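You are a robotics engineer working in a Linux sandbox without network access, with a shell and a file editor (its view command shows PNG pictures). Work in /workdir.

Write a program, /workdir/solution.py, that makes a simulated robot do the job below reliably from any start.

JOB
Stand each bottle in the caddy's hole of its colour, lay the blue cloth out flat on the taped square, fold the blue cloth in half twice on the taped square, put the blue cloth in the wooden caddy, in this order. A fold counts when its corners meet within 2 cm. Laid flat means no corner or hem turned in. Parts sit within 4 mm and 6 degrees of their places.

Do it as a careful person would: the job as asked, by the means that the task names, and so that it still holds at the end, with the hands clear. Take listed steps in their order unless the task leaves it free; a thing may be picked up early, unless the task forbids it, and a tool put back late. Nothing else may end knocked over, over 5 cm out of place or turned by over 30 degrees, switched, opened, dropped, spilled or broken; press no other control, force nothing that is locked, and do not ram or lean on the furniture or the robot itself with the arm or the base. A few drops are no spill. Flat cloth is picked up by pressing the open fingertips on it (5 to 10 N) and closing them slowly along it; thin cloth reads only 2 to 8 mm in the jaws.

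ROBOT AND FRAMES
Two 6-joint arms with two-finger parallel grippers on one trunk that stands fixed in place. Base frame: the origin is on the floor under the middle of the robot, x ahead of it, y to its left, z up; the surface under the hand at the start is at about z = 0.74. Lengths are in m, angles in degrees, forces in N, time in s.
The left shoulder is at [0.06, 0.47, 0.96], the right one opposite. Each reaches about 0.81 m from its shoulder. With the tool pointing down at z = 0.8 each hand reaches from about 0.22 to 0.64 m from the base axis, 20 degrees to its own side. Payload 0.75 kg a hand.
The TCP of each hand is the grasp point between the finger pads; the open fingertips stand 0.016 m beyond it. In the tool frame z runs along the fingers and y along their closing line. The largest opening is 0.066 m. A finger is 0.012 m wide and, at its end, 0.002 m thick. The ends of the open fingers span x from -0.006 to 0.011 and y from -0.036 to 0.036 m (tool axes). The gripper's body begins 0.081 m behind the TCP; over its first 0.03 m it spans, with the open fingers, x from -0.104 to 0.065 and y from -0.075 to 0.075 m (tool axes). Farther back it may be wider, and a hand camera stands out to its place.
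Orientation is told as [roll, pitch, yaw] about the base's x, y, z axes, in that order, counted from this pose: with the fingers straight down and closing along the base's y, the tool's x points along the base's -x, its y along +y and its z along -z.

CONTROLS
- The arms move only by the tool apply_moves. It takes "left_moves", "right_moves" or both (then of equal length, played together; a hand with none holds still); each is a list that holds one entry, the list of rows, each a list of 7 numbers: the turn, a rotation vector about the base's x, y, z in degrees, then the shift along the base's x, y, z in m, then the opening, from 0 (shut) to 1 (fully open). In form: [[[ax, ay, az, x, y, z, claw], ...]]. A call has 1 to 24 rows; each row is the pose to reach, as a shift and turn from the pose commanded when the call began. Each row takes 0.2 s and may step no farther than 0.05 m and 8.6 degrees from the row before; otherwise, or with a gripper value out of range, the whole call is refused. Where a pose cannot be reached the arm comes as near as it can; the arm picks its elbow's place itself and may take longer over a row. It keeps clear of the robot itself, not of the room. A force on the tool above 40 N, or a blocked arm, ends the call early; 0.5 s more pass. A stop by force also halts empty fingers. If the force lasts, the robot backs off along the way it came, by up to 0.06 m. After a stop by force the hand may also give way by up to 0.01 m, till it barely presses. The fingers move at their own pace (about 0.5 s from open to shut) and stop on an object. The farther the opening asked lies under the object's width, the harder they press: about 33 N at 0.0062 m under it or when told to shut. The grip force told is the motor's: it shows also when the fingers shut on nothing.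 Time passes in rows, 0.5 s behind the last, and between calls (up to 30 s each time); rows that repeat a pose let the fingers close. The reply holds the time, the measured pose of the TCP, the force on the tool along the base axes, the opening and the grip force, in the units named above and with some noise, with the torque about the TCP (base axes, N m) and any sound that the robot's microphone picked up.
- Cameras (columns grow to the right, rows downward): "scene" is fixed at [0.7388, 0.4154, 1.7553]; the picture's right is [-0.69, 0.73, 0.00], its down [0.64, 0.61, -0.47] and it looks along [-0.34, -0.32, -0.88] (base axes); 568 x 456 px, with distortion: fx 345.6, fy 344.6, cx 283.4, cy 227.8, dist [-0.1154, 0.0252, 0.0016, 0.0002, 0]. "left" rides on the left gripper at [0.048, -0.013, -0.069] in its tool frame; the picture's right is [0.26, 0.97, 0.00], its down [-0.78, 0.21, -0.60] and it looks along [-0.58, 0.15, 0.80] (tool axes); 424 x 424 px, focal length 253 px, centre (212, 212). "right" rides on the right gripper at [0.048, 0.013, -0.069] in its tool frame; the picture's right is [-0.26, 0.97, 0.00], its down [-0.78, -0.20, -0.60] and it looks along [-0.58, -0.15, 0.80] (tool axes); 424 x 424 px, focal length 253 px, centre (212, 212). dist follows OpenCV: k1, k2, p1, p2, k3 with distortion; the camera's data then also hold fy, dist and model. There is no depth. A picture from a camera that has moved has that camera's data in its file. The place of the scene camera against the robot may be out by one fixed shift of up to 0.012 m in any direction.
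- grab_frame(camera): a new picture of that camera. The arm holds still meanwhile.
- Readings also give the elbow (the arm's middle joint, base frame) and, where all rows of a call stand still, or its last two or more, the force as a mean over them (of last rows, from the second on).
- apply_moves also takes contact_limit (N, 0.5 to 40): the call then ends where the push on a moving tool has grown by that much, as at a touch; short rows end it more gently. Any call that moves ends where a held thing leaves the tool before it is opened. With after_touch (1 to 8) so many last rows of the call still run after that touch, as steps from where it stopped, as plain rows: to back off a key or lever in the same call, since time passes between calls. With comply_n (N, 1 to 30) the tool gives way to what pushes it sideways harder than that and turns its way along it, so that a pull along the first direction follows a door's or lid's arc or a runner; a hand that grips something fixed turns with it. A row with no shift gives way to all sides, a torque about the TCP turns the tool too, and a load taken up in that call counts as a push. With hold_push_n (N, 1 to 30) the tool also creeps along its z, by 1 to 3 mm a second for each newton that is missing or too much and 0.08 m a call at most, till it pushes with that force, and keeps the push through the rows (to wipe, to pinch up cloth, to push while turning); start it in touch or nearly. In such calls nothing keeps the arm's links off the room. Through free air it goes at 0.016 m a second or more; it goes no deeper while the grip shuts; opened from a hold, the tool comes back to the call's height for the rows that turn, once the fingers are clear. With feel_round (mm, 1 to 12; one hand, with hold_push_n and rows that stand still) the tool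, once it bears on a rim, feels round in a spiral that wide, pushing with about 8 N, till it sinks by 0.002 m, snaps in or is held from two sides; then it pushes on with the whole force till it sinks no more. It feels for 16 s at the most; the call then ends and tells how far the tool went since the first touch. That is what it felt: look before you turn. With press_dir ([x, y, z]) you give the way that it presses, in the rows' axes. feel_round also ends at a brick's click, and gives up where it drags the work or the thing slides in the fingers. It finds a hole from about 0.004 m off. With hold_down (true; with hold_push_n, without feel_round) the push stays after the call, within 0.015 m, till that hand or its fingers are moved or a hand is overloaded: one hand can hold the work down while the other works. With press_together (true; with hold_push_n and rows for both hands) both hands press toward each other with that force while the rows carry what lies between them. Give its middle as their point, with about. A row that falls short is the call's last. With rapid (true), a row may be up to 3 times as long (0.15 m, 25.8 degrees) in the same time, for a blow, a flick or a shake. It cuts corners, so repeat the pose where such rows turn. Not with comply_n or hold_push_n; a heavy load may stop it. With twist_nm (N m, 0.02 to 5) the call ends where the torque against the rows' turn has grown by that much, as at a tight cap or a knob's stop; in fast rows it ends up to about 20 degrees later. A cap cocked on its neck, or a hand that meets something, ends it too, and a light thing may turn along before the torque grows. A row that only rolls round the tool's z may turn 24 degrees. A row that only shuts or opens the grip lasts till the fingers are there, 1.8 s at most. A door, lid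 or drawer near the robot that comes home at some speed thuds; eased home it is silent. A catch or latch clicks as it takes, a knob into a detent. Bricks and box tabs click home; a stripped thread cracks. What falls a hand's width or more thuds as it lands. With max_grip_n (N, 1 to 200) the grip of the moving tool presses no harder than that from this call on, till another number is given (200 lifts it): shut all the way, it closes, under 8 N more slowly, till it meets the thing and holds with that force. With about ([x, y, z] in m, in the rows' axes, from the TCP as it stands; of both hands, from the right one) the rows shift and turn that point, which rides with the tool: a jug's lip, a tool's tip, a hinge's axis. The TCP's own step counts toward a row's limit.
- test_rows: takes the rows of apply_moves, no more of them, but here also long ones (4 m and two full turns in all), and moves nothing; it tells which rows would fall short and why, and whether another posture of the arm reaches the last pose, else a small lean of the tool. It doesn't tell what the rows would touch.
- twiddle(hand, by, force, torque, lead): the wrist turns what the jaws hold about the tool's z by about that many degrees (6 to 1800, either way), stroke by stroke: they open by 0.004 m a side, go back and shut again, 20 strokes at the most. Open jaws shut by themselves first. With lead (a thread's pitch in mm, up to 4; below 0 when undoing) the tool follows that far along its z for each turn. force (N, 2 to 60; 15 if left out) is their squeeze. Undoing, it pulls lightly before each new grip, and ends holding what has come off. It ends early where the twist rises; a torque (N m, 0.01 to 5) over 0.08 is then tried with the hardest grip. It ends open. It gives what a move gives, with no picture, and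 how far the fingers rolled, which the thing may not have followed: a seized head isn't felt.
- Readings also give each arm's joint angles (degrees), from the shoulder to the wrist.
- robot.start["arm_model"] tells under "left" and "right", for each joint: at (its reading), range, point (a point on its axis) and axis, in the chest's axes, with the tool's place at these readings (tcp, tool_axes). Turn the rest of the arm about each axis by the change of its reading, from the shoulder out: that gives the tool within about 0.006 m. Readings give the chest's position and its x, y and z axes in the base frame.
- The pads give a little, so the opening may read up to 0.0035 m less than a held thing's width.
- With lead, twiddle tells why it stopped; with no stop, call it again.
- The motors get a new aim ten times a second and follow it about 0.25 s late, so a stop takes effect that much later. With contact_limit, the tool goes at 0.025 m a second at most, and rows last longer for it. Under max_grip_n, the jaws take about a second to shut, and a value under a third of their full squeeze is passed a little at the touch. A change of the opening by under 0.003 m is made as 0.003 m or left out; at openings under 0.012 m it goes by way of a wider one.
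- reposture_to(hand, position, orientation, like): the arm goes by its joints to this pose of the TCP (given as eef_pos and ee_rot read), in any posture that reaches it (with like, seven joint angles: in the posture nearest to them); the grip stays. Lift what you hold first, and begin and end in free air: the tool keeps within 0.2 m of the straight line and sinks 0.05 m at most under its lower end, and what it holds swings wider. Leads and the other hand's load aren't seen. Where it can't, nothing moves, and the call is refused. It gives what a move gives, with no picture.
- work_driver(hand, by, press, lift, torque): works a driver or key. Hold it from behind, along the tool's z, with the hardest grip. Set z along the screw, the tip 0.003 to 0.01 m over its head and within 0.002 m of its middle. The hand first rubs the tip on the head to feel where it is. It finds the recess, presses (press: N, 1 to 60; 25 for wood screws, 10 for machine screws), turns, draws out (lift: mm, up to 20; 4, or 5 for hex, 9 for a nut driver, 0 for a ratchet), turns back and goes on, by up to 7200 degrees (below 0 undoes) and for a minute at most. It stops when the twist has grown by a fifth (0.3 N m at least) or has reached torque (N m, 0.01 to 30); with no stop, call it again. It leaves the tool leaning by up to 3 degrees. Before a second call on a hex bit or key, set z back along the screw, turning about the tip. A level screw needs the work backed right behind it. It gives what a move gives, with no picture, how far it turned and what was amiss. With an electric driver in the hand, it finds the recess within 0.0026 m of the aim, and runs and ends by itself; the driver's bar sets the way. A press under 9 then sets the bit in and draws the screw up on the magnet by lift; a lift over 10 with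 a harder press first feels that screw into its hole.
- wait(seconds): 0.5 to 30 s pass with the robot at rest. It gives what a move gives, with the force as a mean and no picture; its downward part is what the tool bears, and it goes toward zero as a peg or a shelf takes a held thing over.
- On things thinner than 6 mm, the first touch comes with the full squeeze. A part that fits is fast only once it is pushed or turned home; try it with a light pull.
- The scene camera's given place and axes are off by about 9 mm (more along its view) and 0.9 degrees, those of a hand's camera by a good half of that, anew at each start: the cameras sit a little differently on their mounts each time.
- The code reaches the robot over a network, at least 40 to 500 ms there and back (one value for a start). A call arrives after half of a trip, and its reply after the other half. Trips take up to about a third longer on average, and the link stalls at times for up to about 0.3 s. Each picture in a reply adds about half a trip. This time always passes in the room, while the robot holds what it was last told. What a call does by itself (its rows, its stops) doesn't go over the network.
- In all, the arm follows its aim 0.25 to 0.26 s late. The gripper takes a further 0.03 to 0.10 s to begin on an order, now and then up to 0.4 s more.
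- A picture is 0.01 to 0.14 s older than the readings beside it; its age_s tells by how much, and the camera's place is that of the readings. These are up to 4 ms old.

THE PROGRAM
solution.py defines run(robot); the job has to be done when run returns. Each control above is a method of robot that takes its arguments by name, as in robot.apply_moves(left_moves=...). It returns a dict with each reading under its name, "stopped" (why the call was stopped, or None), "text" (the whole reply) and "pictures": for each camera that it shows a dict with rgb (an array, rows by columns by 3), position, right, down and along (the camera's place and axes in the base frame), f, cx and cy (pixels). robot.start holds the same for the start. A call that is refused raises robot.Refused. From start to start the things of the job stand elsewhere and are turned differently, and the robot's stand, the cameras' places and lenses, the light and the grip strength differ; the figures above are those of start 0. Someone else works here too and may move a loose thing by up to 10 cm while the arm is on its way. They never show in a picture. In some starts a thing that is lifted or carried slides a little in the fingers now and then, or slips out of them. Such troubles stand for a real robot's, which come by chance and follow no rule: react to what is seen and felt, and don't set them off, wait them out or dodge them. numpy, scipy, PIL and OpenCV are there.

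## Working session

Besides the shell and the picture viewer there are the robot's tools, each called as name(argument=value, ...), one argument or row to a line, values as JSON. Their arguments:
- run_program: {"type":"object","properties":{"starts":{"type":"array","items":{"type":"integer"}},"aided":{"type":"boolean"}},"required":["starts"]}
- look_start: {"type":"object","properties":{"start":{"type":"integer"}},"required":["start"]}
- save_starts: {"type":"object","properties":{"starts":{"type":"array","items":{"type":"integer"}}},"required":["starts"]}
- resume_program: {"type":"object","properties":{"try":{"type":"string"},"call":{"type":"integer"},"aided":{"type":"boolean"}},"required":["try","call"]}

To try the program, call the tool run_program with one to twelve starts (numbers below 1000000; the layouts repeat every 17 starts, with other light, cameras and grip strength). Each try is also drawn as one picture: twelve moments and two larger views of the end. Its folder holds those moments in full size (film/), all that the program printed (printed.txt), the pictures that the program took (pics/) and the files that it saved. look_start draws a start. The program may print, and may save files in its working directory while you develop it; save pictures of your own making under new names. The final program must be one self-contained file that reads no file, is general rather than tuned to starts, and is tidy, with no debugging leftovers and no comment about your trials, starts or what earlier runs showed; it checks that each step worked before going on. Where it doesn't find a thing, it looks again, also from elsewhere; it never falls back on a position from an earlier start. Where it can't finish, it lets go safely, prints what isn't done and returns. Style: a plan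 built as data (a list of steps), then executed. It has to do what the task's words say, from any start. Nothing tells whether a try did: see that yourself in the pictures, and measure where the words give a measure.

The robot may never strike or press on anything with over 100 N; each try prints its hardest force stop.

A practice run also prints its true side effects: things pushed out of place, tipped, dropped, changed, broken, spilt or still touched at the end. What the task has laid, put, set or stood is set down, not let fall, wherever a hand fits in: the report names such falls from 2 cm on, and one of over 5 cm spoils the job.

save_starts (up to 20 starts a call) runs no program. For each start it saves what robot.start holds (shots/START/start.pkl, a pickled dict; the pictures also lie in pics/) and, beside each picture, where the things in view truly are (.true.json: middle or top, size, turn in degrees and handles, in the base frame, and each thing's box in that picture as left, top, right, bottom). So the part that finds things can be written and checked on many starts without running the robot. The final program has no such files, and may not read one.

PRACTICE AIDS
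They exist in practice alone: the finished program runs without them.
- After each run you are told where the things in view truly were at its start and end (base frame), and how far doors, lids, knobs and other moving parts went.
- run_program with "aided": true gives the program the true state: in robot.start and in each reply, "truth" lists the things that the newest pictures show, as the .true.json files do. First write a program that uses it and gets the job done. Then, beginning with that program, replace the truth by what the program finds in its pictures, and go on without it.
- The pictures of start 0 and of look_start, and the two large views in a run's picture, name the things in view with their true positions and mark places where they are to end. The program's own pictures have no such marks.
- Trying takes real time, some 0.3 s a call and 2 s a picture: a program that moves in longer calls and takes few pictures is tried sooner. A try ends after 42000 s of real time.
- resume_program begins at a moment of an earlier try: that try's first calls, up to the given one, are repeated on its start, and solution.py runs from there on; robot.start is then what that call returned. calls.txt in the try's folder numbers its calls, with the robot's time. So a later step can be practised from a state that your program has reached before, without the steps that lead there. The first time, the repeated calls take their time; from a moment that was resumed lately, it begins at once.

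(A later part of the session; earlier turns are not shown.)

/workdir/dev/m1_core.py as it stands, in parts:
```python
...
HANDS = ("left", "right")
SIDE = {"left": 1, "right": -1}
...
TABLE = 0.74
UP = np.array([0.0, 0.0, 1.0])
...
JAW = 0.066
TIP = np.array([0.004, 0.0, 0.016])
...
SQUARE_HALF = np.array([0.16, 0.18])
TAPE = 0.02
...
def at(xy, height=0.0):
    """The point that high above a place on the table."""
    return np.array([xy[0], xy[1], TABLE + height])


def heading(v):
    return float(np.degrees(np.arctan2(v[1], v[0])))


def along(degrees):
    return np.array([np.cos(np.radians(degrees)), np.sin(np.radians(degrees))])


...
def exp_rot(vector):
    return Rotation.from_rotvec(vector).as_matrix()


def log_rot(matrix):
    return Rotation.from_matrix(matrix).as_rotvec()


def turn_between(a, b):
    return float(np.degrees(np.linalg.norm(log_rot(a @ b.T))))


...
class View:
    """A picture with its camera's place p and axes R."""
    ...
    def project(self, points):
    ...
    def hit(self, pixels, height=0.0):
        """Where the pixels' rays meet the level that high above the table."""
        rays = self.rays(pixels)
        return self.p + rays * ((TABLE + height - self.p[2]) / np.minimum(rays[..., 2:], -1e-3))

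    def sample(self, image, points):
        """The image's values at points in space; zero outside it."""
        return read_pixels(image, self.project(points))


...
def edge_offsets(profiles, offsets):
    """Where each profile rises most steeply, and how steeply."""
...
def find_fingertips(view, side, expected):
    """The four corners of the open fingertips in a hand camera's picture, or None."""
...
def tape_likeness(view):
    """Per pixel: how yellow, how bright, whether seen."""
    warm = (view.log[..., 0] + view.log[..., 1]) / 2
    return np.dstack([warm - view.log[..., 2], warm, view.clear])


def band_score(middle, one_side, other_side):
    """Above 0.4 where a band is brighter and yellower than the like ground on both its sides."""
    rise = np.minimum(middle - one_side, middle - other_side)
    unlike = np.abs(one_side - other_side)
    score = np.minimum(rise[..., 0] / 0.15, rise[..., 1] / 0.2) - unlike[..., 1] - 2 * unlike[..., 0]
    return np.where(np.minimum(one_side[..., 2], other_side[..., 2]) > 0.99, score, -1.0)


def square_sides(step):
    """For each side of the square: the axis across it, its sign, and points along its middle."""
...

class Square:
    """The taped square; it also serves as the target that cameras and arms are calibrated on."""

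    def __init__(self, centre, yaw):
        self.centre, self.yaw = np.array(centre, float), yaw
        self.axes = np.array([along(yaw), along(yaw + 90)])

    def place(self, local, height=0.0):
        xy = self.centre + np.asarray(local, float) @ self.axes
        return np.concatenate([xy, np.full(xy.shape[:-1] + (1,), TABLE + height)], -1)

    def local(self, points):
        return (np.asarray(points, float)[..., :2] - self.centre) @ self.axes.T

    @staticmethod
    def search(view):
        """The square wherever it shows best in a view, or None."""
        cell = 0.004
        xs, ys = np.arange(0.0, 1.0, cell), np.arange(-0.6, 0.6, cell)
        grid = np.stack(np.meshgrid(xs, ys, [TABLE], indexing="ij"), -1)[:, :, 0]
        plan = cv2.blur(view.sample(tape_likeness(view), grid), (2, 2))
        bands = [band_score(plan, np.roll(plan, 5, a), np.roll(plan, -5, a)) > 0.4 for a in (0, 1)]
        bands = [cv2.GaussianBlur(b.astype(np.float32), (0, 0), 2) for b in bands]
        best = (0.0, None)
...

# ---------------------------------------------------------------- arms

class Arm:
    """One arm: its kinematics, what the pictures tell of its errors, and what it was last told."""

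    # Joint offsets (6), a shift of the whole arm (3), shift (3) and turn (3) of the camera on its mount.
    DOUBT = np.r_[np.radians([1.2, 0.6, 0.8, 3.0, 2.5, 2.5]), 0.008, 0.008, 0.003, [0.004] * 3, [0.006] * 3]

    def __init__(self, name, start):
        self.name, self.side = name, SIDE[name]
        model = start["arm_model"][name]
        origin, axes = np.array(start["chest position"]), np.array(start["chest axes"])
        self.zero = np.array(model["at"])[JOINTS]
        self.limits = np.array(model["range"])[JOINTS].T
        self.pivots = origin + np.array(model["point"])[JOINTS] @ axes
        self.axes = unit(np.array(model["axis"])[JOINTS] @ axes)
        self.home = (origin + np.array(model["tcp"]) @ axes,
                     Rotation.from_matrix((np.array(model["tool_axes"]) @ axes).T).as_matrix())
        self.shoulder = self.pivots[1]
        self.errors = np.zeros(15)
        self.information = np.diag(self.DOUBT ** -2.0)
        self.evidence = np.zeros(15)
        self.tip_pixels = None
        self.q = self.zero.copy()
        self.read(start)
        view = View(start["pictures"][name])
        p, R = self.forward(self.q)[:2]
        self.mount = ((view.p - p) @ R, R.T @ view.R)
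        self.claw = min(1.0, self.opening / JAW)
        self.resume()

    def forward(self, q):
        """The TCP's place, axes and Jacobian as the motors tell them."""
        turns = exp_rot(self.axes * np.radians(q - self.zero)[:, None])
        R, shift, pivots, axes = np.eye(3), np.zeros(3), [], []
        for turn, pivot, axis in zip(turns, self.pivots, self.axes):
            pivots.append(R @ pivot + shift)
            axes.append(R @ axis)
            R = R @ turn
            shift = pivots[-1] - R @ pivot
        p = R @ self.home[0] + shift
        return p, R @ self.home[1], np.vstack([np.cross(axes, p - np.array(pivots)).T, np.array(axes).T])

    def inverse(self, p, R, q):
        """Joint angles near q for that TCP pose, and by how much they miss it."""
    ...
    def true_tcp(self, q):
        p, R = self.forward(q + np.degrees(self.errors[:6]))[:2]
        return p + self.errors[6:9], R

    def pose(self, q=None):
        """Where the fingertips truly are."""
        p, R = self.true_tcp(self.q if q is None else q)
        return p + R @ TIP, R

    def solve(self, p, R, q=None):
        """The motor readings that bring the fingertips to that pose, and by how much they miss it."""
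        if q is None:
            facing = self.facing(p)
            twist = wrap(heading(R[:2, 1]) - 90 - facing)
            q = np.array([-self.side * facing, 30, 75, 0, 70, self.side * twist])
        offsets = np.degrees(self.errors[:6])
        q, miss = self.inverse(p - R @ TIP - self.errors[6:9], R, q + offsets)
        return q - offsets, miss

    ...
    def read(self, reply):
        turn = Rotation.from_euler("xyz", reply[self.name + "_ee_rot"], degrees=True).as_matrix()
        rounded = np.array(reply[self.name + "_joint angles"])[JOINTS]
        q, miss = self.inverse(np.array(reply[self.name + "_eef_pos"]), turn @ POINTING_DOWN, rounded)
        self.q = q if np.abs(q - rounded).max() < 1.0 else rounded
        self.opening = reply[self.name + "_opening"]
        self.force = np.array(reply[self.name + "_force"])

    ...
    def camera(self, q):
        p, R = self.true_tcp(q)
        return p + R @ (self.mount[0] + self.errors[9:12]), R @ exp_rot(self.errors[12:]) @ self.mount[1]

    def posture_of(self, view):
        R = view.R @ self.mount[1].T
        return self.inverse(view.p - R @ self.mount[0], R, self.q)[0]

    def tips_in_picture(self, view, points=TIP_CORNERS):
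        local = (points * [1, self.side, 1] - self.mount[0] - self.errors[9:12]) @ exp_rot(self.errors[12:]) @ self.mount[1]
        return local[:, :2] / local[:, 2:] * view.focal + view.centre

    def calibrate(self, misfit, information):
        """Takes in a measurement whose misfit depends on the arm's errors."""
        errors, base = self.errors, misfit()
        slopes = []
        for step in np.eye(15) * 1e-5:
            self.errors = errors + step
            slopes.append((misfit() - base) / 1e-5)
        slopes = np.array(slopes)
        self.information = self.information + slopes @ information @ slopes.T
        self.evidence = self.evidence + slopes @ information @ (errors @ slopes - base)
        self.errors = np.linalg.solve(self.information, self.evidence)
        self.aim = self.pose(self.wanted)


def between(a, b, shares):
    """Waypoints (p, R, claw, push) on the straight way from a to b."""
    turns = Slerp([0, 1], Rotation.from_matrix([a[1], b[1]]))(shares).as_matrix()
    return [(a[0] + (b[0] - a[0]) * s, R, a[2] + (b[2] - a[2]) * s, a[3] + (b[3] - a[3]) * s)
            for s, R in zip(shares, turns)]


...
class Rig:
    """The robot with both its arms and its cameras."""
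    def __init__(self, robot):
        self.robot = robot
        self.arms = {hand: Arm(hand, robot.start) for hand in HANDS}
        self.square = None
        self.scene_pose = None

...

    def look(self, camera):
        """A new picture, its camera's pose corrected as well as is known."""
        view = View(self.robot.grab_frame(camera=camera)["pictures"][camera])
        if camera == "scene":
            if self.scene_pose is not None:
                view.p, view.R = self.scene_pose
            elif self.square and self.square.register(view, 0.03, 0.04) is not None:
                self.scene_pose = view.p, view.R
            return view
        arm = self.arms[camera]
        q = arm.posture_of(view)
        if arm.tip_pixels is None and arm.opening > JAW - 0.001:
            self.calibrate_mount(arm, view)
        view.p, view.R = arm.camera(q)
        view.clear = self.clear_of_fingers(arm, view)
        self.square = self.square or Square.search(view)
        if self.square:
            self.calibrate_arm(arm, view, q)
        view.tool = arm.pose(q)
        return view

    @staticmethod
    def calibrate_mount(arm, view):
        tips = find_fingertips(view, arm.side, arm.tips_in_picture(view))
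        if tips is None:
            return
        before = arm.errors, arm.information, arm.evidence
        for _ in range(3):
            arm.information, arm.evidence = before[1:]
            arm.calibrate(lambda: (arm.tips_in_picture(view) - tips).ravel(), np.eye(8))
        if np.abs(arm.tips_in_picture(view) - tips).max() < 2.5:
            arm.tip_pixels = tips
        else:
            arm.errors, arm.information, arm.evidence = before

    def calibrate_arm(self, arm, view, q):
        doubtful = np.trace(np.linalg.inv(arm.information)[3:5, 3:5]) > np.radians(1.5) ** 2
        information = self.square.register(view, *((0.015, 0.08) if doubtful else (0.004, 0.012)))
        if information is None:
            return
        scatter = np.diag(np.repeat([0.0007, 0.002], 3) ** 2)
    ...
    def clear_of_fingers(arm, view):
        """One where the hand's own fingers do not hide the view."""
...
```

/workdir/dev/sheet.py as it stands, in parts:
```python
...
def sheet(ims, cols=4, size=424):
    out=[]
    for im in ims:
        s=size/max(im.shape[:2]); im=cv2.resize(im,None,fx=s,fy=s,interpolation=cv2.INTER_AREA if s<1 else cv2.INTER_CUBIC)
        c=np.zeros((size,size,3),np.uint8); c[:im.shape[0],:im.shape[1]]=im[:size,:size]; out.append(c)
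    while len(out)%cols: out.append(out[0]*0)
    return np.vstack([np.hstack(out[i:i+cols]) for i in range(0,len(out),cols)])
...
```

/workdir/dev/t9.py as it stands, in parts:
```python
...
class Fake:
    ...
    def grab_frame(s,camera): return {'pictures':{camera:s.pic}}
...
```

```bash
cd /workdir; python3 - <<'EOF'
import re
s=open('dev/m1_core.py').read()

# ---- square: functions in the square's own frame
a=s.index('class Square:'); b=s.index('# ---------------------------------------------------------------- arms')
s=s[:a]+'''def search_square(view):
    """The centre and heading of the taped square wherever it shows best in a view, or None."""
    cell = 0.004
    xs, ys = np.arange(0.0, 1.0, cell), np.arange(-0.6, 0.6, cell)
    plan = cv2.blur(view.sample(tape_likeness(view), at(np.stack(np.meshgrid(xs, ys, indexing="ij"), -1))), (2, 2))
    bands = [band_score(plan, np.roll(plan, 5, a), np.roll(plan, -5, a)) > 0.4 for a in (0, 1)]
    bands = [cv2.GaussianBlur(b.astype(np.float32), (0, 0), 2) for b in bands]
    best = (0.35, None)
    for yaw in np.arange(-24, 25, 2.0):
        votes = 0
        for axis, _, points in square_sides(0.02):
            shifts = np.round(points @ [along(yaw), along(yaw + 90)] / cell).astype(int)
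            votes = votes + np.sqrt(np.mean([np.roll(bands[axis], -s, (0, 1)) for s in shifts], 0)) / 4
        i, j = np.unravel_index(votes.argmax(), votes.shape)
        if votes[i, j] > best[0]:
            best = (votes[i, j], (np.array([xs[i], ys[j]]), yaw))
    return best[1]


def tape_edges(view, features, reach):
    """Rows (u, v, axis, coordinate): pixels on the tape's edges and where they belong."""
    offsets = np.arange(-reach - TAPE, reach + TAPE, 0.001)
    width, flank = 20, 16
    rows = []
    for axis, sign, points in square_sides(0.008):
        across = np.eye(2)[axis]
        strips = view.sample(features, at(points[:, None] + offsets[:, None] * across))
        ground = uniform_filter1d(strips, 6, axis=1)
        score = band_score(uniform_filter1d(strips, 12, axis=1), np.roll(ground, flank, 1), np.roll(ground, -flank, 1))
        score[:, :width] = score[:, -width:] = -1
        for i in np.flatnonzero(score.max(1) > 0.4):
            for edge in (-1, 1):
                span = score[i].argmax() + edge * np.arange(flank, 2, -1)
                offset = edge_offsets(strips[i, span, :2].sum(1), offsets[span])[0]
                pixel = view.project(at(points[i] + offset * across))
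                rows.append([*pixel, axis, sign * SQUARE_HALF[axis] + edge * TAPE / 2])
    return np.array(rows).reshape(-1, 4)


def register(view, shift_doubt, turn_doubt):
    """Corrects the view's camera pose by the tape; gives the fit's information matrix, or None."""
    p, R = view.p, view.R
    features = tape_likeness(view)
    doubt = np.repeat([shift_doubt, turn_doubt], 3)
    change = np.zeros(6)
    stages = ((0.05, 0.008), (0.025, 0.003), (0.008, 0.001))

    def misfit(x, rows, scale):
        view.p, view.R = p + x[:3], exp_rot(x[3:]) @ R
        errors = view.hit(rows[:, :2])[np.arange(len(rows)), rows[:, 2].astype(int)] - rows[:, 3]
        return np.r_[errors, x / doubt * scale]

    for reach, scale in stages[0 if turn_doubt > 0.03 else 1:]:
        rows = tape_edges(view, features, reach)
        if len(rows) < 30:
            view.p, view.R = p, R
            return None
        fit = least_squares(misfit, change, loss="cauchy", f_scale=scale, args=(rows, scale))
        change = fit.x
        good = np.abs(misfit(change, rows, scale)[:-6]) < 0.002
    if good.mean() < 0.8:
        view.p, view.R = p, R
        return None
    slopes = fit.jac[:-6][good] / 0.0015
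    return slopes.T @ slopes


'''+s[b:]

s=s.replace('''    return np.array([xy[0], xy[1], TABLE + height])''','''    xy = np.asarray(xy, float)[..., :2]
    return np.concatenate([xy, np.full(xy.shape[:-1] + (1,), TABLE + height)], -1)''')

a=s.index('class Arm:'); b=s.index('        model = start["arm_model"][name]')
s=s[:a]+'''class Calibration:
    """What the pictures tell of the robot's stand and of each arm's errors.

    Positions in this program are told from the middle of the taped square, x away from the robot.
    """

    # Joint offsets (6), a shift of the whole arm (3), shift (3) and turn (3) of the camera on its mount.
    ARM_DOUBT = np.r_[np.radians([1.2, 0.6, 0.8, 3.0, 2.5, 2.5]), 0.005, 0.005, 0.003, [0.004] * 3, [0.006] * 3]

    def __init__(self):
        doubt = np.r_[self.ARM_DOUBT, self.ARM_DOUBT, 0.04, 0.04, 0.07]
        self.errors, self.evidence, self.information = np.zeros(33), np.zeros(33), np.diag(doubt ** -2.0)
        self.rough_stand = np.zeros(3)

    def stand(self):
        """The place and axes of the robot's base."""
        x, y, yaw = self.rough_stand + self.errors[30:]
        return np.array([x, y, 0.0]), exp_rot(yaw * UP)

    def state(self):
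        return self.errors, self.evidence, self.information

    def take(self, misfit, weight):
        """Takes in a measurement whose misfit depends on the errors."""
        evidence, information = self.evidence, self.information
        for _ in range(3):
            errors, base = self.errors, misfit()
            slopes = []
            for step in np.eye(33) * 1e-5:
                self.errors = errors + step
                slopes.append((misfit() - base) / 1e-5)
            slopes = np.array(slopes)
            self.information = information + slopes @ weight @ slopes.T
            self.evidence = evidence + slopes @ weight @ (errors @ slopes - base)
            self.errors = np.linalg.solve(self.information, self.evidence)


class Arm:
    """One arm: its kinematics and what it was last told."""

    def __init__(self, name, start, calibration):
        self.name, self.side, self.calibration = name, SIDE[name], calibration
        self.share = slice(0, 15) if name == "left" else slice(15, 30)
'''+s[b:]
s=s.replace('''        self.shoulder = self.pivots[1]
        self.errors = np.zeros(15)
        self.information = np.diag(self.DOUBT ** -2.0)
        self.evidence = np.zeros(15)
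        self.tip_pixels = None
''','''        self.mount_known = False
''')
s=s.replace('''    def forward(self, q):
        """The TCP's''','''    @property
    def errors(self):
        return self.calibration.errors[self.share]

    @property
    def shoulder(self):
        origin, axes = self.calibration.stand()
        return origin + axes @ self.pivots[1]

    def forward(self, q):
        """The TCP's''')
s=s.replace('''        return p + self.errors[6:9], R
''','''        origin, axes = self.calibration.stand()
        return origin + axes @ (p + self.errors[6:9]), axes @ R
''')
s=s.replace('''        q, miss = self.inverse(p - R @ TIP - self.errors[6:9], R, q + offsets)
''','''        origin, axes = self.calibration.stand()
        q, miss = self.inverse((p - R @ TIP - origin) @ axes - self.errors[6:9], axes.T @ R, q + offsets)
''')
a=s.index('    def calibrate(self, misfit, information):'); b=s.index('def between(')
s=s[:a].rstrip()+'\n\n\n'+s[b:]
s=s.replace('''        self.arms = {hand: Arm(hand, robot.start) for hand in HANDS}
        self.square = None
''','''        self.calibration = Calibration()
        self.arms = {hand: Arm(hand, robot.start, self.calibration) for hand in HANDS}
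        self.square_found = False
''')
a=s.index('    def look(self, camera):'); b=s.index('    @staticmethod\n    def clear_of_fingers')
s=s[:a]+'''    def look(self, camera):
        """A new picture, its camera's pose corrected as well as is known."""
        view = View(self.robot.grab_frame(camera=camera)["pictures"][camera])
        if camera == "scene":
            origin, axes = self.calibration.stand()
            view.p, view.R = self.scene_pose or (origin + axes @ view.p, axes @ view.R)
            if not self.scene_pose and self.square_found and register(view, 0.03, 0.04) is not None:
                self.scene_pose = view.p, view.R
            return view
        arm = self.arms[camera]
        q = arm.posture_of(view)
        if not arm.mount_known and arm.opening > JAW - 0.001:
            self.calibrate_mount(arm, view)
        view.clear = self.clear_of_fingers(arm, view)
        view.p, view.R = arm.camera(q)
        if self.square_found:
            self.calibrate_arm(arm, view, q)
        else:
            self.find_square(arm, view, q)
        for each in self.arms.values():
            each.aim = each.pose(each.wanted)
        view.tool = arm.pose(q)
        return view

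    def find_square(self, arm, view, q):
        found = search_square(view)
        if found:
            centre, yaw = found
            self.calibration.rough_stand = np.array([-centre @ along(yaw), -centre @ along(yaw + 90), -np.radians(yaw)])
            view.p, view.R = arm.camera(q)
            self.square_found = self.calibrate_arm(arm, view, q)
            if not self.square_found:
                self.calibration.rough_stand = np.zeros(3)

    def calibrate_mount(self, arm, view):
        """The open fingertips in the picture tell how the camera sits on the hand."""
        tips = find_fingertips(view, arm.side, arm.tips_in_picture(view))
        if tips is None:
            return
        fit, before = self.calibration, self.calibration.state()
        fit.take(lambda: (arm.tips_in_picture(view) - tips).ravel(), np.eye(8))
        arm.mount_known = np.abs(arm.tips_in_picture(view) - tips).max() < 2.5
        if not arm.mount_known:
            fit.errors, fit.evidence, fit.information = before

    def calibrate_arm(self, arm, view, q):
        """The tape in the picture tells where the hand truly is; gives whether it showed well enough."""
        doubt = np.diag(np.linalg.inv(self.calibration.information))[arm.share]
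        information = register(view, *((0.02, 0.08) if doubt[3:5].sum() > np.radians(1.5) ** 2 else (0.004, 0.012)))
        if information is None:
            return False
        scatter = np.diag(np.repeat([0.0007, 0.002], 3) ** 2)

        def misfit():
            p, R = arm.camera(q)
            return np.r_[p - view.p, log_rot(R @ view.R.T)]

        self.calibration.take(misfit, information @ np.linalg.inv(np.eye(6) + scatter @ information))
        trust = np.linalg.inv(scatter)
        change = np.linalg.solve(information + trust, trust @ misfit())
        view.p, view.R = view.p + change[:3], exp_rot(change[3:]) @ view.R
        return True

'''+s[b:]
open('dev/m1_core.py','w').write(s)
EOF
cat dev/t9.py; cat dev/e2.py; cat dev/sheet.py; sed -n 1,60p dev/lib0.py; python3 -c "
import json;print(open('shots/0/'+__import__('os').listdir('shots/0')[0]).name)"; ls shots/0 shots/0/pics
```

```text
import pickle,sys,time
from m1_core import *
from sheet import sheet
np.set_printoptions(suppress=True,linewidth=200)
class Fake:
    def __init__(s,start): s.start=start
    def grab_frame(s,camera): return {'pictures':{camera:s.pic}}
ims=[]
for st in sys.argv[1:]:
    d=pickle.load(open(f'../runs/004_start{st}/calls.pkl','rb')); L=pickle.load(open(f'../runs/004_start{st}/log.pkl','rb'))
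    f=Fake(d['start']); rig=Rig(f)
    for e in L:
        if e['cam']=='right' and e['n']<34: continue
        f.pic=e['pic']; h=e['cam']
        for a in rig.arms.values(): a.read(e['state'])
        if h!='scene':
            a=rig.arms[h]; before=a.pose()
        t=time.time(); v=rig.look(h); t=time.time()-t
        if h!='scene':
            if e['n'] in (2,6,9,12,18,34,37,40,43,49): print(st,e['n'],h,f'{t:.2f}s',a.tip_pixels is not None,np.round((a.pose()[0]-before[0])*1000,1),round(turn_between(a.pose()[1],before[1]),2),np.round(np.degrees(a.errors[:6]),1),np.round(a.errors[6:12]*1000,1), np.round(rig.square.centre,3),rig.square.yaw)
            if e['n'] in (31,58,66,67,69,70):
                im=v.rgb[...,::-1].copy(); cs,_=cv2.findContours((v.clear<.5).astype(np.uint8),0,1); cv2.drawContours(im,cs,-1,(0,0,255),1); ims.append(im)
cv2.imwrite('../tmp/a.png',sheet(ims,6,300))
def run(robot):
    b = Bot(robot)
    L=[((0.30,0.17,1.05),-50,-10,0),((0.36,0.10,0.95),-45,0,0),((0.43,0.20,1.0),-90,0,0),((0.48,0.15,0.95),-120,0,0),((0.40,0.10,0.95),-45,20,0),((0.30,0.16,0.86),-45,0,0),((0.28,0.10,0.97),-10,0,0),((0.34,0.08,1.0),-30,0,20),((0.42,0.16,1.05),-70,0,-15),((0.36,0.10,0.95),-45,0,0)]
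    OTHER={'right':[((0.30,-0.38,1.10),0,-22,0),((0.25,-0.40,1.0),0,-10,0),((0.28,-0.28,1.0),0,-15,0),((0.30,-0.52,1.0),0,-15,0),((0.30,-0.40,1.0),45,0,0),((0.30,-0.45,0.98),90,0,0),((0.36,-0.42,0.93),90,0,0),((0.36,-0.35,0.93),60,0,0),((0.33,-0.35,0.95),0,-10,0),((0.30,-0.35,1.05),0,-10,0)],
           'left':[((0.40,0.33,1.0),0,-10,0),((0.48,0.33,0.95),0,-15,0),((0.52,0.33,0.90),0,-15,0),((0.50,0.42,0.92),-45,-5,0),((0.55,0.45,0.92),-90,0,0),((0.45,0.40,1.0),-45,0,0),((0.45,0.30,0.92),0,0,0),((0.45,0.25,0.92),30,0,0),((0.40,0.30,1.0),10,0,0),((0.35,0.30,1.05),0,-10,0)]}
    try:
        for h, o in (('left','right'),('right','left')):
            s = SIDE[h]
            for i,((p,y,l,r),(p2,y2,l2,r2)) in enumerate(zip(L,OTHER[o])):
                b.move({h:(np.array(p)*[1,s,1],tool(y*s,l,r*s)), o:(p2,tool(y2,l2,r2))})
                b.show('pose'); b.shot(h)
                if o=='right' or i in (1,2,3,4): b.shot(o)
                if i in (0,5): b.shot('scene')
        b.note(robot.wait(seconds=1)); b.show('wait')
        t=time.time()
        r=robot.reposture_to(hand='left', position=[0.35,0.30,1.0], orientation=[0,10,0]); b.note(r); b.cmd['left']=(np.array([0.35,0.30,1.0]),from_rpy([0,10,0])); b.show('repost',['left'])
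        for dz in (-0.03,0.03,0.03,-0.03):
            b.move(dict(left=(b.cmd['left'][0]+[0,0,dz],))); b.show('updown',['left'])
        for c in (0.5,0):
            b.move(dict(left=(None,None,c),right=(None,None,c),n=3)); b.shot('left'); b.shot('right')
    finally:
        b.save()
import sys, pickle, numpy as np, cv2
def sheet(ims, cols=4, size=424):
    out=[]
    for im in ims:
        s=size/max(im.shape[:2]); im=cv2.resize(im,None,fx=s,fy=s,interpolation=cv2.INTER_AREA if s<1 else cv2.INTER_CUBIC)
        c=np.zeros((size,size,3),np.uint8); c[:im.shape[0],:im.shape[1]]=im[:size,:size]; out.append(c)
    while len(out)%cols: out.append(out[0]*0)
    return np.vstack([np.hstack(out[i:i+cols]) for i in range(0,len(out),cols)])
if __name__=='__main__':
    ims=[]
    for d in sys.argv[1].split(','):
        for e in pickle.load(open(f'/workdir/runs/{d}/log.pkl','rb')):
            if len(sys.argv)>2 and sys.argv[2]!='all' and e['cam'] not in sys.argv[2]: continue
            im=np.ascontiguousarray(e['pic']['rgb'][:,:,::-1]); cv2.putText(im,f"{e['n']} {e['cam']}",(5,20),0,0.6,(0,0,255),2); ims.append(im)
    cv2.imwrite('/workdir/tmp/sheet.png',sheet(ims,int(sys.argv[3]) if len(sys.argv)>3 else 4,int(sys.argv[4]) if len(sys.argv)>4 else 424))
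import numpy as np, time, pickle, os, cv2
from scipy.spatial.transform import Rotation as Rot, Slerp

R0 = np.diag([-1.0, 1.0, -1.0])
HANDS = ('left', 'right')
SIDE = {'left': 1, 'right': -1}
TABLE = 0.74

def rot(axis, deg):
    return Rot.from_rotvec(np.radians(deg) * np.asarray(axis, float) / np.linalg.norm(axis)).as_matrix()

def tool(yaw=0.0, lean=0.0, roll=0.0):
    """fingers down, facing yaw, fingertips swung forward by lean"""
    return rot((0, 0, 1), yaw) @ rot((0, 1, 0), -lean) @ rot((1, 0, 0), roll) @ R0

def from_rpy(rpy):
    return Rot.from_euler('xyz', rpy, degrees=True).as_matrix() @ R0

def to_rpy(R):
    return Rot.from_matrix(R @ R0.T).as_euler('xyz', degrees=True)

def angle_between(A, B):
    return np.degrees(Rot.from_matrix(A @ B.T).magnitude())

class Bot:
    def __init__(self, robot):
        self.robot = robot
        self.last = robot.start
        self.truth = robot.start.get('truth')
        self.cmd = {h: self.pose(h) for h in HANDS}
        self.claw = {h: min(1.0, robot.start[h + '_opening'] / 0.066) for h in HANDS}
        self.n = 0
        self.log = []
        self.calls = []
        self.out = open('out.txt', 'w')
    def say(self, *a):
        print(*a, file=self.out, flush=True)
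    def pose(self, h):
        return np.array(self.last[h + '_eef_pos']), from_rpy(self.last[h + '_ee_rot'])
    def note(self, r, tag=''):
        self.n += 1
        if 'left_eef_pos' in r: self.last = r
        if 'truth' in r: self.truth = r['truth']
    def show(self, tag, hands=HANDS):
        r = self.last
        for h in hands:
            self.say(f"[{self.n} t={r['t']}] {tag} {h} pos {r[h+'_eef_pos']} cmd {np.round(self.cmd[h][0],4)} rot {r[h+'_ee_rot']} F {r[h+'_force']} op {r[h+'_opening']} gf {r[h+'_grip_force']} q {r[h+'_joint angles']} stop {r['stopped']}")
        extra = [l for l in r['text'].split('\n') if not any(l.startswith(p) for p in ('t:', 'left_', 'right_', 'chest', 'left joints', 'right joints'))]
        if extra: self.say('    ', extra)
    def thing(self, name):
        return [t for t in self.truth if t['name'] == name]
    def shot(self, cam):
        r = self.robot.grab_frame(camera=cam)
        self.note(r)
        p = r['pictures'][cam]
        self.log.append(dict(n=self.n, cam=cam, pic=p, truth=r.get('truth'), state={k: v for k, v in self.last.items() if k not in ('pictures', 'truth', 'text')}))
        return p
    def save(self):
        pickle.dump(self.log, open('log.pkl', 'wb'))
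        pickle.dump(dict(start=self.robot.start, calls=self.calls), open('calls.pkl', 'wb'))
shots/0/start.pkl
shots/0:
pics
start.pkl

shots/0/pics:
000_left.json
000_left.png
000_left.true.json
000_right.json
000_right.png
000_right.true.json
000_scene.json
000_scene.png
000_scene.true.json
```

```bash
cd /workdir; python3 - <<'EOF'
import json
t=json.load(open('shots/0/pics/000_scene.true.json'))
t=t if isinstance(t,list) else t.get('things',t)
for x in t: print(json.dumps(x)[:420])
EOF
cd dev; cat > t9.py <<'EOF'
import pickle,sys,time
from m1_core import *
np.set_printoptions(suppress=True,linewidth=200)
class Fake:
    def __init__(s,start): s.start=start
    def grab_frame(s,camera): return {'pictures':{camera:s.pic}}
for st in sys.argv[1:]:
    d=pickle.load(open(f'../runs/004_start{st}/calls.pkl','rb')); L=pickle.load(open(f'../runs/004_start{st}/log.pkl','rb'))
    f=Fake(d['start']); rig=Rig(f)
    for e in L:
        if e['cam']=='right' and e['n']<34: continue
        f.pic=e['pic']; h=e['cam']
        for a in rig.arms.values(): a.read(e['state'])
        if h!='scene':
            a=rig.arms[h]; before=a.pose()
        t=time.time(); v=rig.look(h); t=time.time()-t
        if h!='scene':
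            if e['n'] in (2,6,9,12,18,34,37,40,43,49): print(st,e['n'],h,f'{t:.2f}s',a.mount_known,np.round((a.pose()[0]-before[0])*1000,1),round(turn_between(a.pose()[1],before[1]),2),np.round(np.degrees(a.errors[:6]),1),np.round(a.errors[6:12]*1000,1), np.round(rig.calibration.stand()[0],3),np.round(heading(rig.calibration.stand()[1][:,0]),2))
    print('scene',rig.scene_pose is not None)
EOF
python3 t9.py 0 3 8
```

```text
{"name": "white squeeze bottle", "centre": [0.373, -0.534, 0.794], "size": [0.034, 0.034, 0.108], "yaw": 179.0, "tilt": 0, "foot_top_z": [0.74, 0.848], "box": [159, 119, 173, 143]}
{"name": "violet squeeze bottle", "centre": [0.285, -0.23, 0.794], "size": [0.034, 0.034, 0.108], "yaw": 158.0, "tilt": 0, "foot_top_z": [0.74, 0.848], "box": [231, 148, 243, 171]}
{"name": "teal squeeze bottle", "centre": [0.278, -0.46, 0.794], "size": [0.034, 0.034, 0.108], "yaw": 123.0, "tilt": 0, "foot_top_z": [0.74, 0.848], "box": [190, 114, 204, 138]}
{"name": "black squeeze bottle", "centre": [0.276, -0.34, 0.794], "size": [0.034, 0.034, 0.108], "yaw": 120.0, "tilt": 0, "foot_top_z": [0.74, 0.848], "box": [213, 130, 225, 154]}
{"name": "blue cloth", "centre": [0.598, 0.306, 0.754], "corners": [[0.63, 0.215, 0.745], [0.686, 0.298, 0.746], [0.543, 0.421, 0.741], [0.49, 0.329, 0.748]], "top_z": 0.79, "own_corners": [[0.627, 0.316, 0.741], [0.674, 0.26, 0.743], [0.549, 0.376, 0.774], [0.543, 0.421, 0.741]], "lies_open": 0.31, "box": [254, 312, 333, 363]}
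{"name": "taped square", "top": [0.432, 0.0, 0.74], "size": [0.38, 0.34], "yaw": -90.0}
{"name": "wooden caddy", "top": [0.475, -0.35, 0.745], "size": [0.226, 0.169], "yaw": -90.0}
{"name": "yellow t-shirt", "centre": [0.367, 0.338, 0.762], "corners": [[0.398, 0.232, 0.75], [0.484, 0.393, 0.745], [0.349, 0.449, 0.755], [0.272, 0.334, 0.756]], "top_z": 0.805, "own_corners": [[0.344, 0.389, 0.743], [0.373, 0.334, 0.742], [0.305, 0.306, 0.741], [0.482, 0.382, 0.741]], "lies_open": 0.22, "neck": [0.402, 0.293, 0.742], "box": [315, 252, 384, 327]}
{"name": "wooden caddy", "centre": [0.447, -0.35, 0.756], "size": [0.236, 0.236, 0.032], "yaw": -90.0, "tilt": 0, "foot_top_z": [0.74, 0.772], "box": [135, 136, 230, 216]}
0 2 left 0.33s True [-429.     4.5    0.7] 1.89 [-0.1  0.1  0.1  0.2  1.7  0.4] [ 0.3 -0.2  0.2 -2.1  2.  -1.2] [-0.426  0.001  0.   ] -0.2
0 6 left 0.05s True [-0.4  0.7  1. ] 0.24 [-0.2 -0.1  0.4 -0.   1.5  0.2] [ 0.3 -0.2  1.9 -2.1  2.3 -1.4] [-0.426 -0.001  0.   ] -0.03
0 9 left 0.05s True [-0.3 -0.3 -0.6] 0.11 [-0.2 -0.1  0.5  0.1  1.4  0.3] [ 0.3 -0.2  1.7 -2.   2.  -1.2] [-0.427  0.     0.   ] -0.18
0 12 left 0.05s True [-0.5  0.9 -0.1] 0.09 [-0.2 -0.   0.4  0.2  1.5  0. ] [ 0.4 -0.1  1.4 -2.   1.7 -1.1] [-0.427 -0.001  0.   ] 0.08
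0 18 left 0.05s True [ 0.7 -0.7  0. ] 0.02 [-0.2  0.1 -0.   0.1  1.8  0.1] [ 0.4 -0.1  0.2 -2.1  1.9 -1.1] [-0.427 -0.     0.   ] -0.02
0 34 right 0.08s True [0.6 3.6 0.7] 4.12 [ 1.4 -0.  -0.1 -3.2 -0.4 -1.4] [-1.5  1.9  0.2 -1.2 -5.6 -3.2] [-0.429  0.003  0.   ] -0.08
0 37 right 0.05s True [-0.7  1.   0.8] 0.32 [ 1.7 -0.  -0.1 -3.5 -0.2 -1.2] [-1.6  2.   1.  -1.2 -5.9 -3.3] [-0.428  0.002  0.   ] 0.04
0 40 right 0.05s True [-0.8 -0.7 -0.8] 0.21 [ 1.7 -0.   0.  -3.7 -0.4 -1.3] [-1.8  2.2  0.8 -1.1 -6.2 -3.2] [-0.429  0.003  0.   ] -0.07
0 43 right 0.05s True [-0.2 -0.6 -0.1] 0.11 [ 1.6  0.1 -0.2 -3.7 -0.3 -1.5] [-1.8  2.4  0.8 -1.  -6.2 -3.2] [-0.43   0.003  0.   ] -0.16
0 49 right 0.04s True [-0.   0.1  0. ] 0.06 [ 1.6  0.1 -0.3 -3.8 -0.2 -1.5] [-1.8  3.   0.5 -1.1 -6.4 -3.1] [-0.43   0.003  0.   ] -0.17
scene True
3 2 left 0.30s True [-424.3    1.5   -1.6] 5.18 [ 0.2  0.2  0.3 -4.8  1.   0.7] [-0.4 -0.5 -0.4  0.4 -6.1 -3.2] [-0.437 -0.006  0.   ] -1.07
3 6 left 0.05s True [0.1 0.2 0.2] 0.17 [ 0.2  0.2  0.3 -4.7  1.   0.8] [-0.4 -0.5  0.   0.4 -6.3 -3.1] [-0.436 -0.005  0.   ] -1.07
3 9 left 0.05s True [-0.5  0.5 -0.6] 0.49 [ 0.3  0.2  0.3 -4.7  0.5  0.7] [-0.4 -0.4 -0.4 -0.1 -6.5 -3.3] [-0.438 -0.004  0.   ] -1.06
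3 12 left 0.05s True [-0.2  0.3  0.1] 0.02 [ 0.2  0.2  0.2 -4.7  0.6  0.6] [-0.4 -0.4 -0.5 -0.1 -6.5 -3.2] [-0.438 -0.005  0.   ] -0.96
3 18 left 0.04s True [0.4 0.3 0.1] 0.05 [ 0.3  0.2  0.2 -4.7  0.6  0.8] [-0.4 -0.4 -0.4 -0.2 -6.6 -3.2] [-0.438 -0.004  0.   ] -1.08
3 34 right 0.09s True [ 8.4  9.2 -1.8] 1.89 [-0.3  0.2  0.1  1.8  0.4  1.2] [ 1.5  1.9 -0.2 -1.8 -3.8 -5. ] [-0.429 -0.003  0.   ] -0.16
3 37 right 0.05s True [ 0.7 -0.1  0.7] 0.02 [-0.5  0.1  0.2  1.8  0.5  1. ] [ 1.6  2.5 -0.2 -1.9 -3.8 -5. ] [-0.43  -0.002  0.   ] -0.2
3 40 right 0.05s True [-0.1  0.5  0.3] 0.12 [-0.4 -0.   0.3  1.9  0.4  1.1] [ 1.6  2.4 -0.4 -2.1 -3.6 -5. ] [-0.429 -0.002  0.   ] -0.16
3 43 right 0.05s True [-0.3 -0.   0.3] 0.04 [-0.4 -0.1  0.3  1.9  0.4  1. ] [ 1.6  2.5 -0.7 -2.2 -3.6 -4.9] [-0.43  -0.002  0.   ] -0.18
3 49 right 0.05s True [ 0.4 -0.3  0. ] 0.04 [-0.4 -0.1  0.3  1.9  0.4  1. ] [ 1.5  2.4 -0.7 -2.3 -3.6 -4.8] [-0.429 -0.002  0.   ] -0.24
scene True
8 2 left 0.28s True [-438.7  -11.7    0.4] 5.53 [-0.3 -0.2 -0.3  2.2 -3.8  0.5] [-0.1  0.4 -0.2  1.8  1.3 -4.8] [-0.438 -0.007  0.   ] 1.98
8 6 left 0.07s True [-1.9 -1.9 -0. ] 0.52 [-0.1 -0.1 -0.4  2.6 -3.8  2.2] [-0.1  0.5 -0.   1.9  1.  -4.8] [-0.44   0.003  0.   ] 0.41
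8 9 left 0.07s True [-0.8  1.1 -2. ] 0.44 [-0.1  0.  -0.3  2.9 -4.3  2.1] [-0.1  0.7 -0.6  1.9  0.3 -4.6] [-0.442  0.006  0.   ] 0.38
8 12 left 0.07s True [-0.7  0.1 -0.6] 0.09 [-0.1  0.2 -0.4  2.9 -4.4  2.2] [-0.1  0.6 -0.4  1.9  0.1 -4.4] [-0.443  0.007  0.   ] 0.3
8 18 left 0.06s True [-0.2 -0.9  0.2] 0.05 [-0.4  0.3 -0.7  2.9 -4.1  1.9] [ 0.4  0.2 -0.8  1.9  0.  -4.5] [-0.446  0.006  0.   ] 0.28
8 34 right 0.12s True [ 16.8 -13.2  -0.4] 2.26 [-1.5  0.1  0.2  0.5  1.7 -1.3] [ 2.7 -3.3 -0.2 -2.2 -2.5  5.3] [-0.436  0.002  0.   ] 1.2
8 37 right 0.06s True [-0.2  0.6  0.9] 0.04 [-1.3 -0.1  0.3  0.5  1.7 -1.1] [ 2.7 -3.4 -0.  -2.3 -2.7  5.2] [-0.435  0.002  0.   ] 1.31
8 40 right 0.07s True [-0.8  0.6 -0.4] 0.17 [-1.2 -0.2  0.6  0.3  1.7 -0.9] [ 2.6 -3.2 -0.4 -2.2 -2.8  5.3] [-0.435  0.002  0.   ] 1.35
8 43 right 0.05s True [-0.2  0.2 -0. ] 0.06 [-1.1 -0.2  0.6  0.3  1.8 -0.8] [ 2.6 -3.3 -0.4 -2.1 -2.8  5.4] [-0.435  0.002  0.   ] 1.38
8 49 right 0.06s True [ 0.2 -0.   0.1] 0.01 [-1.2 -0.2  0.5  0.3  1.8 -0.9] [ 2.5 -2.4 -0.4 -2.2 -2.9  5.5] [-0.435  0.001  0.   ] 1.41
scene True
```

```bash
cd /workdir/dev; cat > devlog.py <<'EOF'
# ---------------------------------------------------------------- development harness (not in the final program)
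import os, pickle, re, time, traceback
np.set_printoptions(suppress=True, linewidth=200, precision=4)
START = int((re.findall(r"start(\d+)", os.getcwd()) or [0])[-1])
OUT = open("out.txt", "w") if "runs" in os.getcwd() else None
SPY = None

def say(*a):
    print(f"[{SPY.n} t={SPY.t}]" if SPY else "", *a, file=OUT, flush=True)

class Spy:
    def __init__(self, robot):
        global SPY
        SPY = self
        self.robot, self.start, self.Refused = robot, robot.start, robot.Refused
        self.n, self.t, self.truth, self.log, self.calls, self.tag = 0, 0, robot.start.get("truth"), [], [], ""
        self.last, self.origin, self.known, self.rig = robot.start, np.array([0.432, 0, 0]), {}, None
        self.note(robot.start)
    def note(self, r):
        if "left_eef_pos" in r: self.last, self.t = r, r["t"]
        for x in r.get("truth") or []:
            self.known[x["name"] + (" top" if "top" in x else "")] = x
            if x["name"] == "taped square": self.origin = np.array([*x["top"][:2], 0])
    def __getattr__(self, name):
        def call(**k):
            r = getattr(self.robot, name)(**k)
            self.n += 1
            self.note(r)
            self.calls.append((name, k, {a: b for a, b in r.items() if a != "pictures"}))
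            if r.get("stopped"): say("STOPPED", r["stopped"])
            extra = [l for l in r.get("text", "").split("\n") if name != "grab_frame" and l and not l.startswith(("t:", "left_", "right_", "chest", "left joints", "right joints"))]
            if extra: say("   ", extra)
            return r
        return call
    def cloth(self):
        c = self.known.get("blue cloth")
        return None if c is None else np.array(c["own_corners"]) - self.origin
    def save(self):
        pickle.dump(self.log, open("log.pkl", "wb"))
        pickle.dump(dict(start=self.start, calls=self.calls), open("calls.pkl", "wb"))

_look = Rig.look
def logged_look(self, camera, tag=""):
    view = _look(self, camera)
    if SPY:
        SPY.rig = self
        state = {k: v for k, v in view.__dict__.items() if k in ("p", "R", "focal", "centre", "lens", "tool")}
        SPY.log.append(dict(n=SPY.n, t=SPY.t, cam=camera, tag=tag or SPY.tag, jpg=cv2.imencode(".png", view.rgb)[1], view=state, clear=np.packbits(view.clear > 0.5),
                            truth=dict(SPY.known), origin=SPY.origin, hands={h: (*a.pose(), a.opening) for h, a in self.arms.items()}))
    return view
Rig.look = logged_look

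def show(rig, tag, *hands):
    for h in hands or HANDS:
        a = rig.arms[h]; p, R = a.pose()
        say(tag, h, "p", p, "miss mm", np.round((p - a.aim[0]) * 1000, 1), "deg", round(turn_between(R, a.aim[1]), 1), "F", a.force, "op", a.opening)

def harness(body):
    def run(robot):
        spy = Spy(robot)
        t = time.time()
        try:
            body(spy)
        except Exception:
            say(traceback.format_exc()); print("EXCEPTION")
        finally:
            say("real seconds", round(time.time() - t)); spy.save()
    return run
EOF
cat > build.py <<'EOF'
import sys,glob,os,shutil
os.chdir('/workdir/dev')
parts=sorted(glob.glob('m[0-9]_*.py'))
if sys.argv[1:] and sys.argv[1]!='final': parts+=['devlog.py']+sys.argv[1:]
src='\n\n'.join(open(p).read().rstrip('\n')+'\n' for p in parts)
compile(src,'solution.py','exec')
open('../solution.py','w').write(src); print(parts,len(src.split('\n')),'lines')
EOF
cat > dl.py <<'EOF'
"""offline helpers: load logged views, make sheets"""
import pickle,sys,glob,os
os.chdir('/workdir/dev')
for _p in sorted(glob.glob('m[0-9]_*.py')): exec(compile(open(_p).read(),_p,'exec'))
from sheet import sheet
np.set_printoptions(suppress=True,linewidth=200,precision=4)
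def load(run,start): return pickle.load(open(f'/workdir/runs/{int(run):03d}_start{start}/log.pkl','rb'))
def starts(run): return sorted(int(d.split('start')[-1]) for d in glob.glob(f'/workdir/runs/{int(run):03d}_start*'))
def view_of(e):
    v=View.__new__(View); v.__dict__.update(e['view']); v.rgb=cv2.imdecode(e['jpg'],1)
    v.log=np.log(cv2.GaussianBlur(v.rgb.astype(np.float32),(0,0),0.7)+4)
    v.clear=np.unpackbits(e['clear'])[:v.rgb.shape[0]*v.rgb.shape[1]].reshape(v.rgb.shape[:2]).astype(np.float32); return v
def corners(e):
    c=e['truth'].get('blue cloth'); return None if c is None else np.array(c['own_corners'])-e['origin']
def plan_image(v,half=0.26,cell=0.0013,centre=(0,0),h=0.003):
    g=np.arange(half,-half,-cell); P=at(np.stack(np.meshgrid(g+centre[0],g+centre[1],indexing='ij'),-1),h)
    return v.sample(v.rgb,P), (lambda p:(int((half+centre[1]-p[1])/cell),int((half+centre[0]-p[0])/cell)))
def draw(e,mode='raw',label='',marks=True):
    v=view_of(e); c=corners(e)
    if mode=='plan':
        im,px=plan_image(v); pts=[] if c is None else [px(v.hit(v.project(p),0.003)) for p in c]
    else:
        im=v.rgb; pts=[] if c is None else [tuple(int(x) for x in np.clip(v.project(p),-999,999)) for p in c]
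    im=np.ascontiguousarray(im[...,::-1])
    if marks:
        for i,p in enumerate(pts): cv2.circle(im,p,3,[(0,0,255),(0,255,0),(0,255,255),(255,0,255)][i],1)
    if mode=='raw' and e['cam']!='scene': im=np.ascontiguousarray(im[::-1,::-1]) if False else im
    if mode=='zoom' and c is not None:
        m=np.mean(pts,0).astype(int); r=90 if e['cam']=='scene' else 150
        im=cv2.resize(cv2.getRectSubPix(im,(2*r,2*r),(float(m[0]),float(m[1]))),(400,400),interpolation=cv2.INTER_CUBIC)
    cv2.putText(im,f"{label} {e['n']} {e['tag']}",(4,22),0,0.7,(0,0,255),2); return im
def save(ims,cols,size,name='sheet'): cv2.imwrite(f'/workdir/tmp/{name}.png',sheet(ims,cols,size))
if __name__=='__main__':
    # dl.py RUN starts|all tag[:mode],tag[:mode] cols size
    run=sys.argv[1]; ss=starts(run) if sys.argv[2]=='all' else sys.argv[2].split(','); ims=[]
    for s in ss:
        L=load(run,s)
        for t in sys.argv[3].split(','):
            t,_,mode=t.partition(':'); es=[e for e in L if t=='all' or e['tag']==t or (t.endswith('*') and e['tag'].startswith(t[:-1]))]
            ims+=[draw(e,mode or 'raw',f's{s}') for e in es] or [np.zeros((9,9,3),np.uint8)]
    save(ims,int(sys.argv[4]),int(sys.argv[5]))
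EOF
python3 - <<'EOF'
import json,glob
import numpy as np
for s in range(17):
    t=json.load(open(f'/workdir/shots/{s}/pics/000_scene.true.json'))
    t=t if isinstance(t,list) else t['things']
    for x in t:
        if x['name']=='blue cloth': print(s,x['centre'],x['top_z'],x['lies_open'],np.round(np.array(x['own_corners'])[:,2]-0.74,3))
EOF
```

```text
0 [0.598, 0.306, 0.754] 0.79 0.31 [0.001 0.003 0.034 0.001]
1 [0.594, 0.363, 0.754] 0.788 0.3 [0.001 0.006 0.003 0.007]
2 [0.6, 0.335, 0.754] 0.792 0.42 [0.001 0.008 0.001 0.003]
3 [0.623, 0.334, 0.756] 0.796 0.35 [0.001 0.002 0.003 0.001]
4 [0.567, 0.361, 0.757] 0.785 0.31 [0.001 0.023 0.027 0.002]
5 [0.596, 0.331, 0.756] 0.788 0.39 [0.001 0.001 0.036 0.001]
6 [0.616, 0.323, 0.758] 0.797 0.28 [0.001 0.003 0.024 0.001]
7 [0.624, 0.342, 0.758] 0.796 0.28 [0.001 0.003 0.018 0.001]
8 [0.599, 0.345, 0.753] 0.78 0.37 [0.001 0.001 0.001 0.001]
9 [0.567, 0.361, 0.757] 0.785 0.31 [0.001 0.023 0.027 0.002]
10 [0.613, 0.335, 0.762] 0.821 0.3 [0.001 0.001 0.058 0.001]
11 [0.66, 0.342, 0.756] 0.795 0.32 [0.001 0.015 0.054 0.001]
12 [0.593, 0.301, 0.752] 0.785 0.47 [0.001 0.001 0.006 0.001]
13 [0.598, 0.334, 0.755] 0.788 0.32 [0.001 0.003 0.025 0.001]
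14 [0.635, 0.33, 0.752] 0.792 0.32 [0.001 0.001 0.003 0.001]
15 [0.6, 0.326, 0.761] 0.812 0.25 [0.001 0.026 0.045 0.001]
16 [0.586, 0.317, 0.761] 0.797 0.28 [0.001 0.007 0.053 0.001]
```

```bash
cd /workdir/dev; python3 - <<'EOF'
import pickle,cv2,numpy as np
from sheet import sheet
ims=[]
for s in [0,1,2,3,4,5,6,7,8,9,11,16]:
    L=pickle.load(open(f'../runs/004_start{s}/log.pkl','rb'))
    e=[e for e in L if e['cam']=='left' and 38<=e['n']<=47][1]
    ims.append(np.ascontiguousarray(e['pic']['rgb'][:,:,::-1]))
cv2.imwrite('../tmp/a.png',sheet(ims,4,380))
EOF
```

```text
(no output)
```

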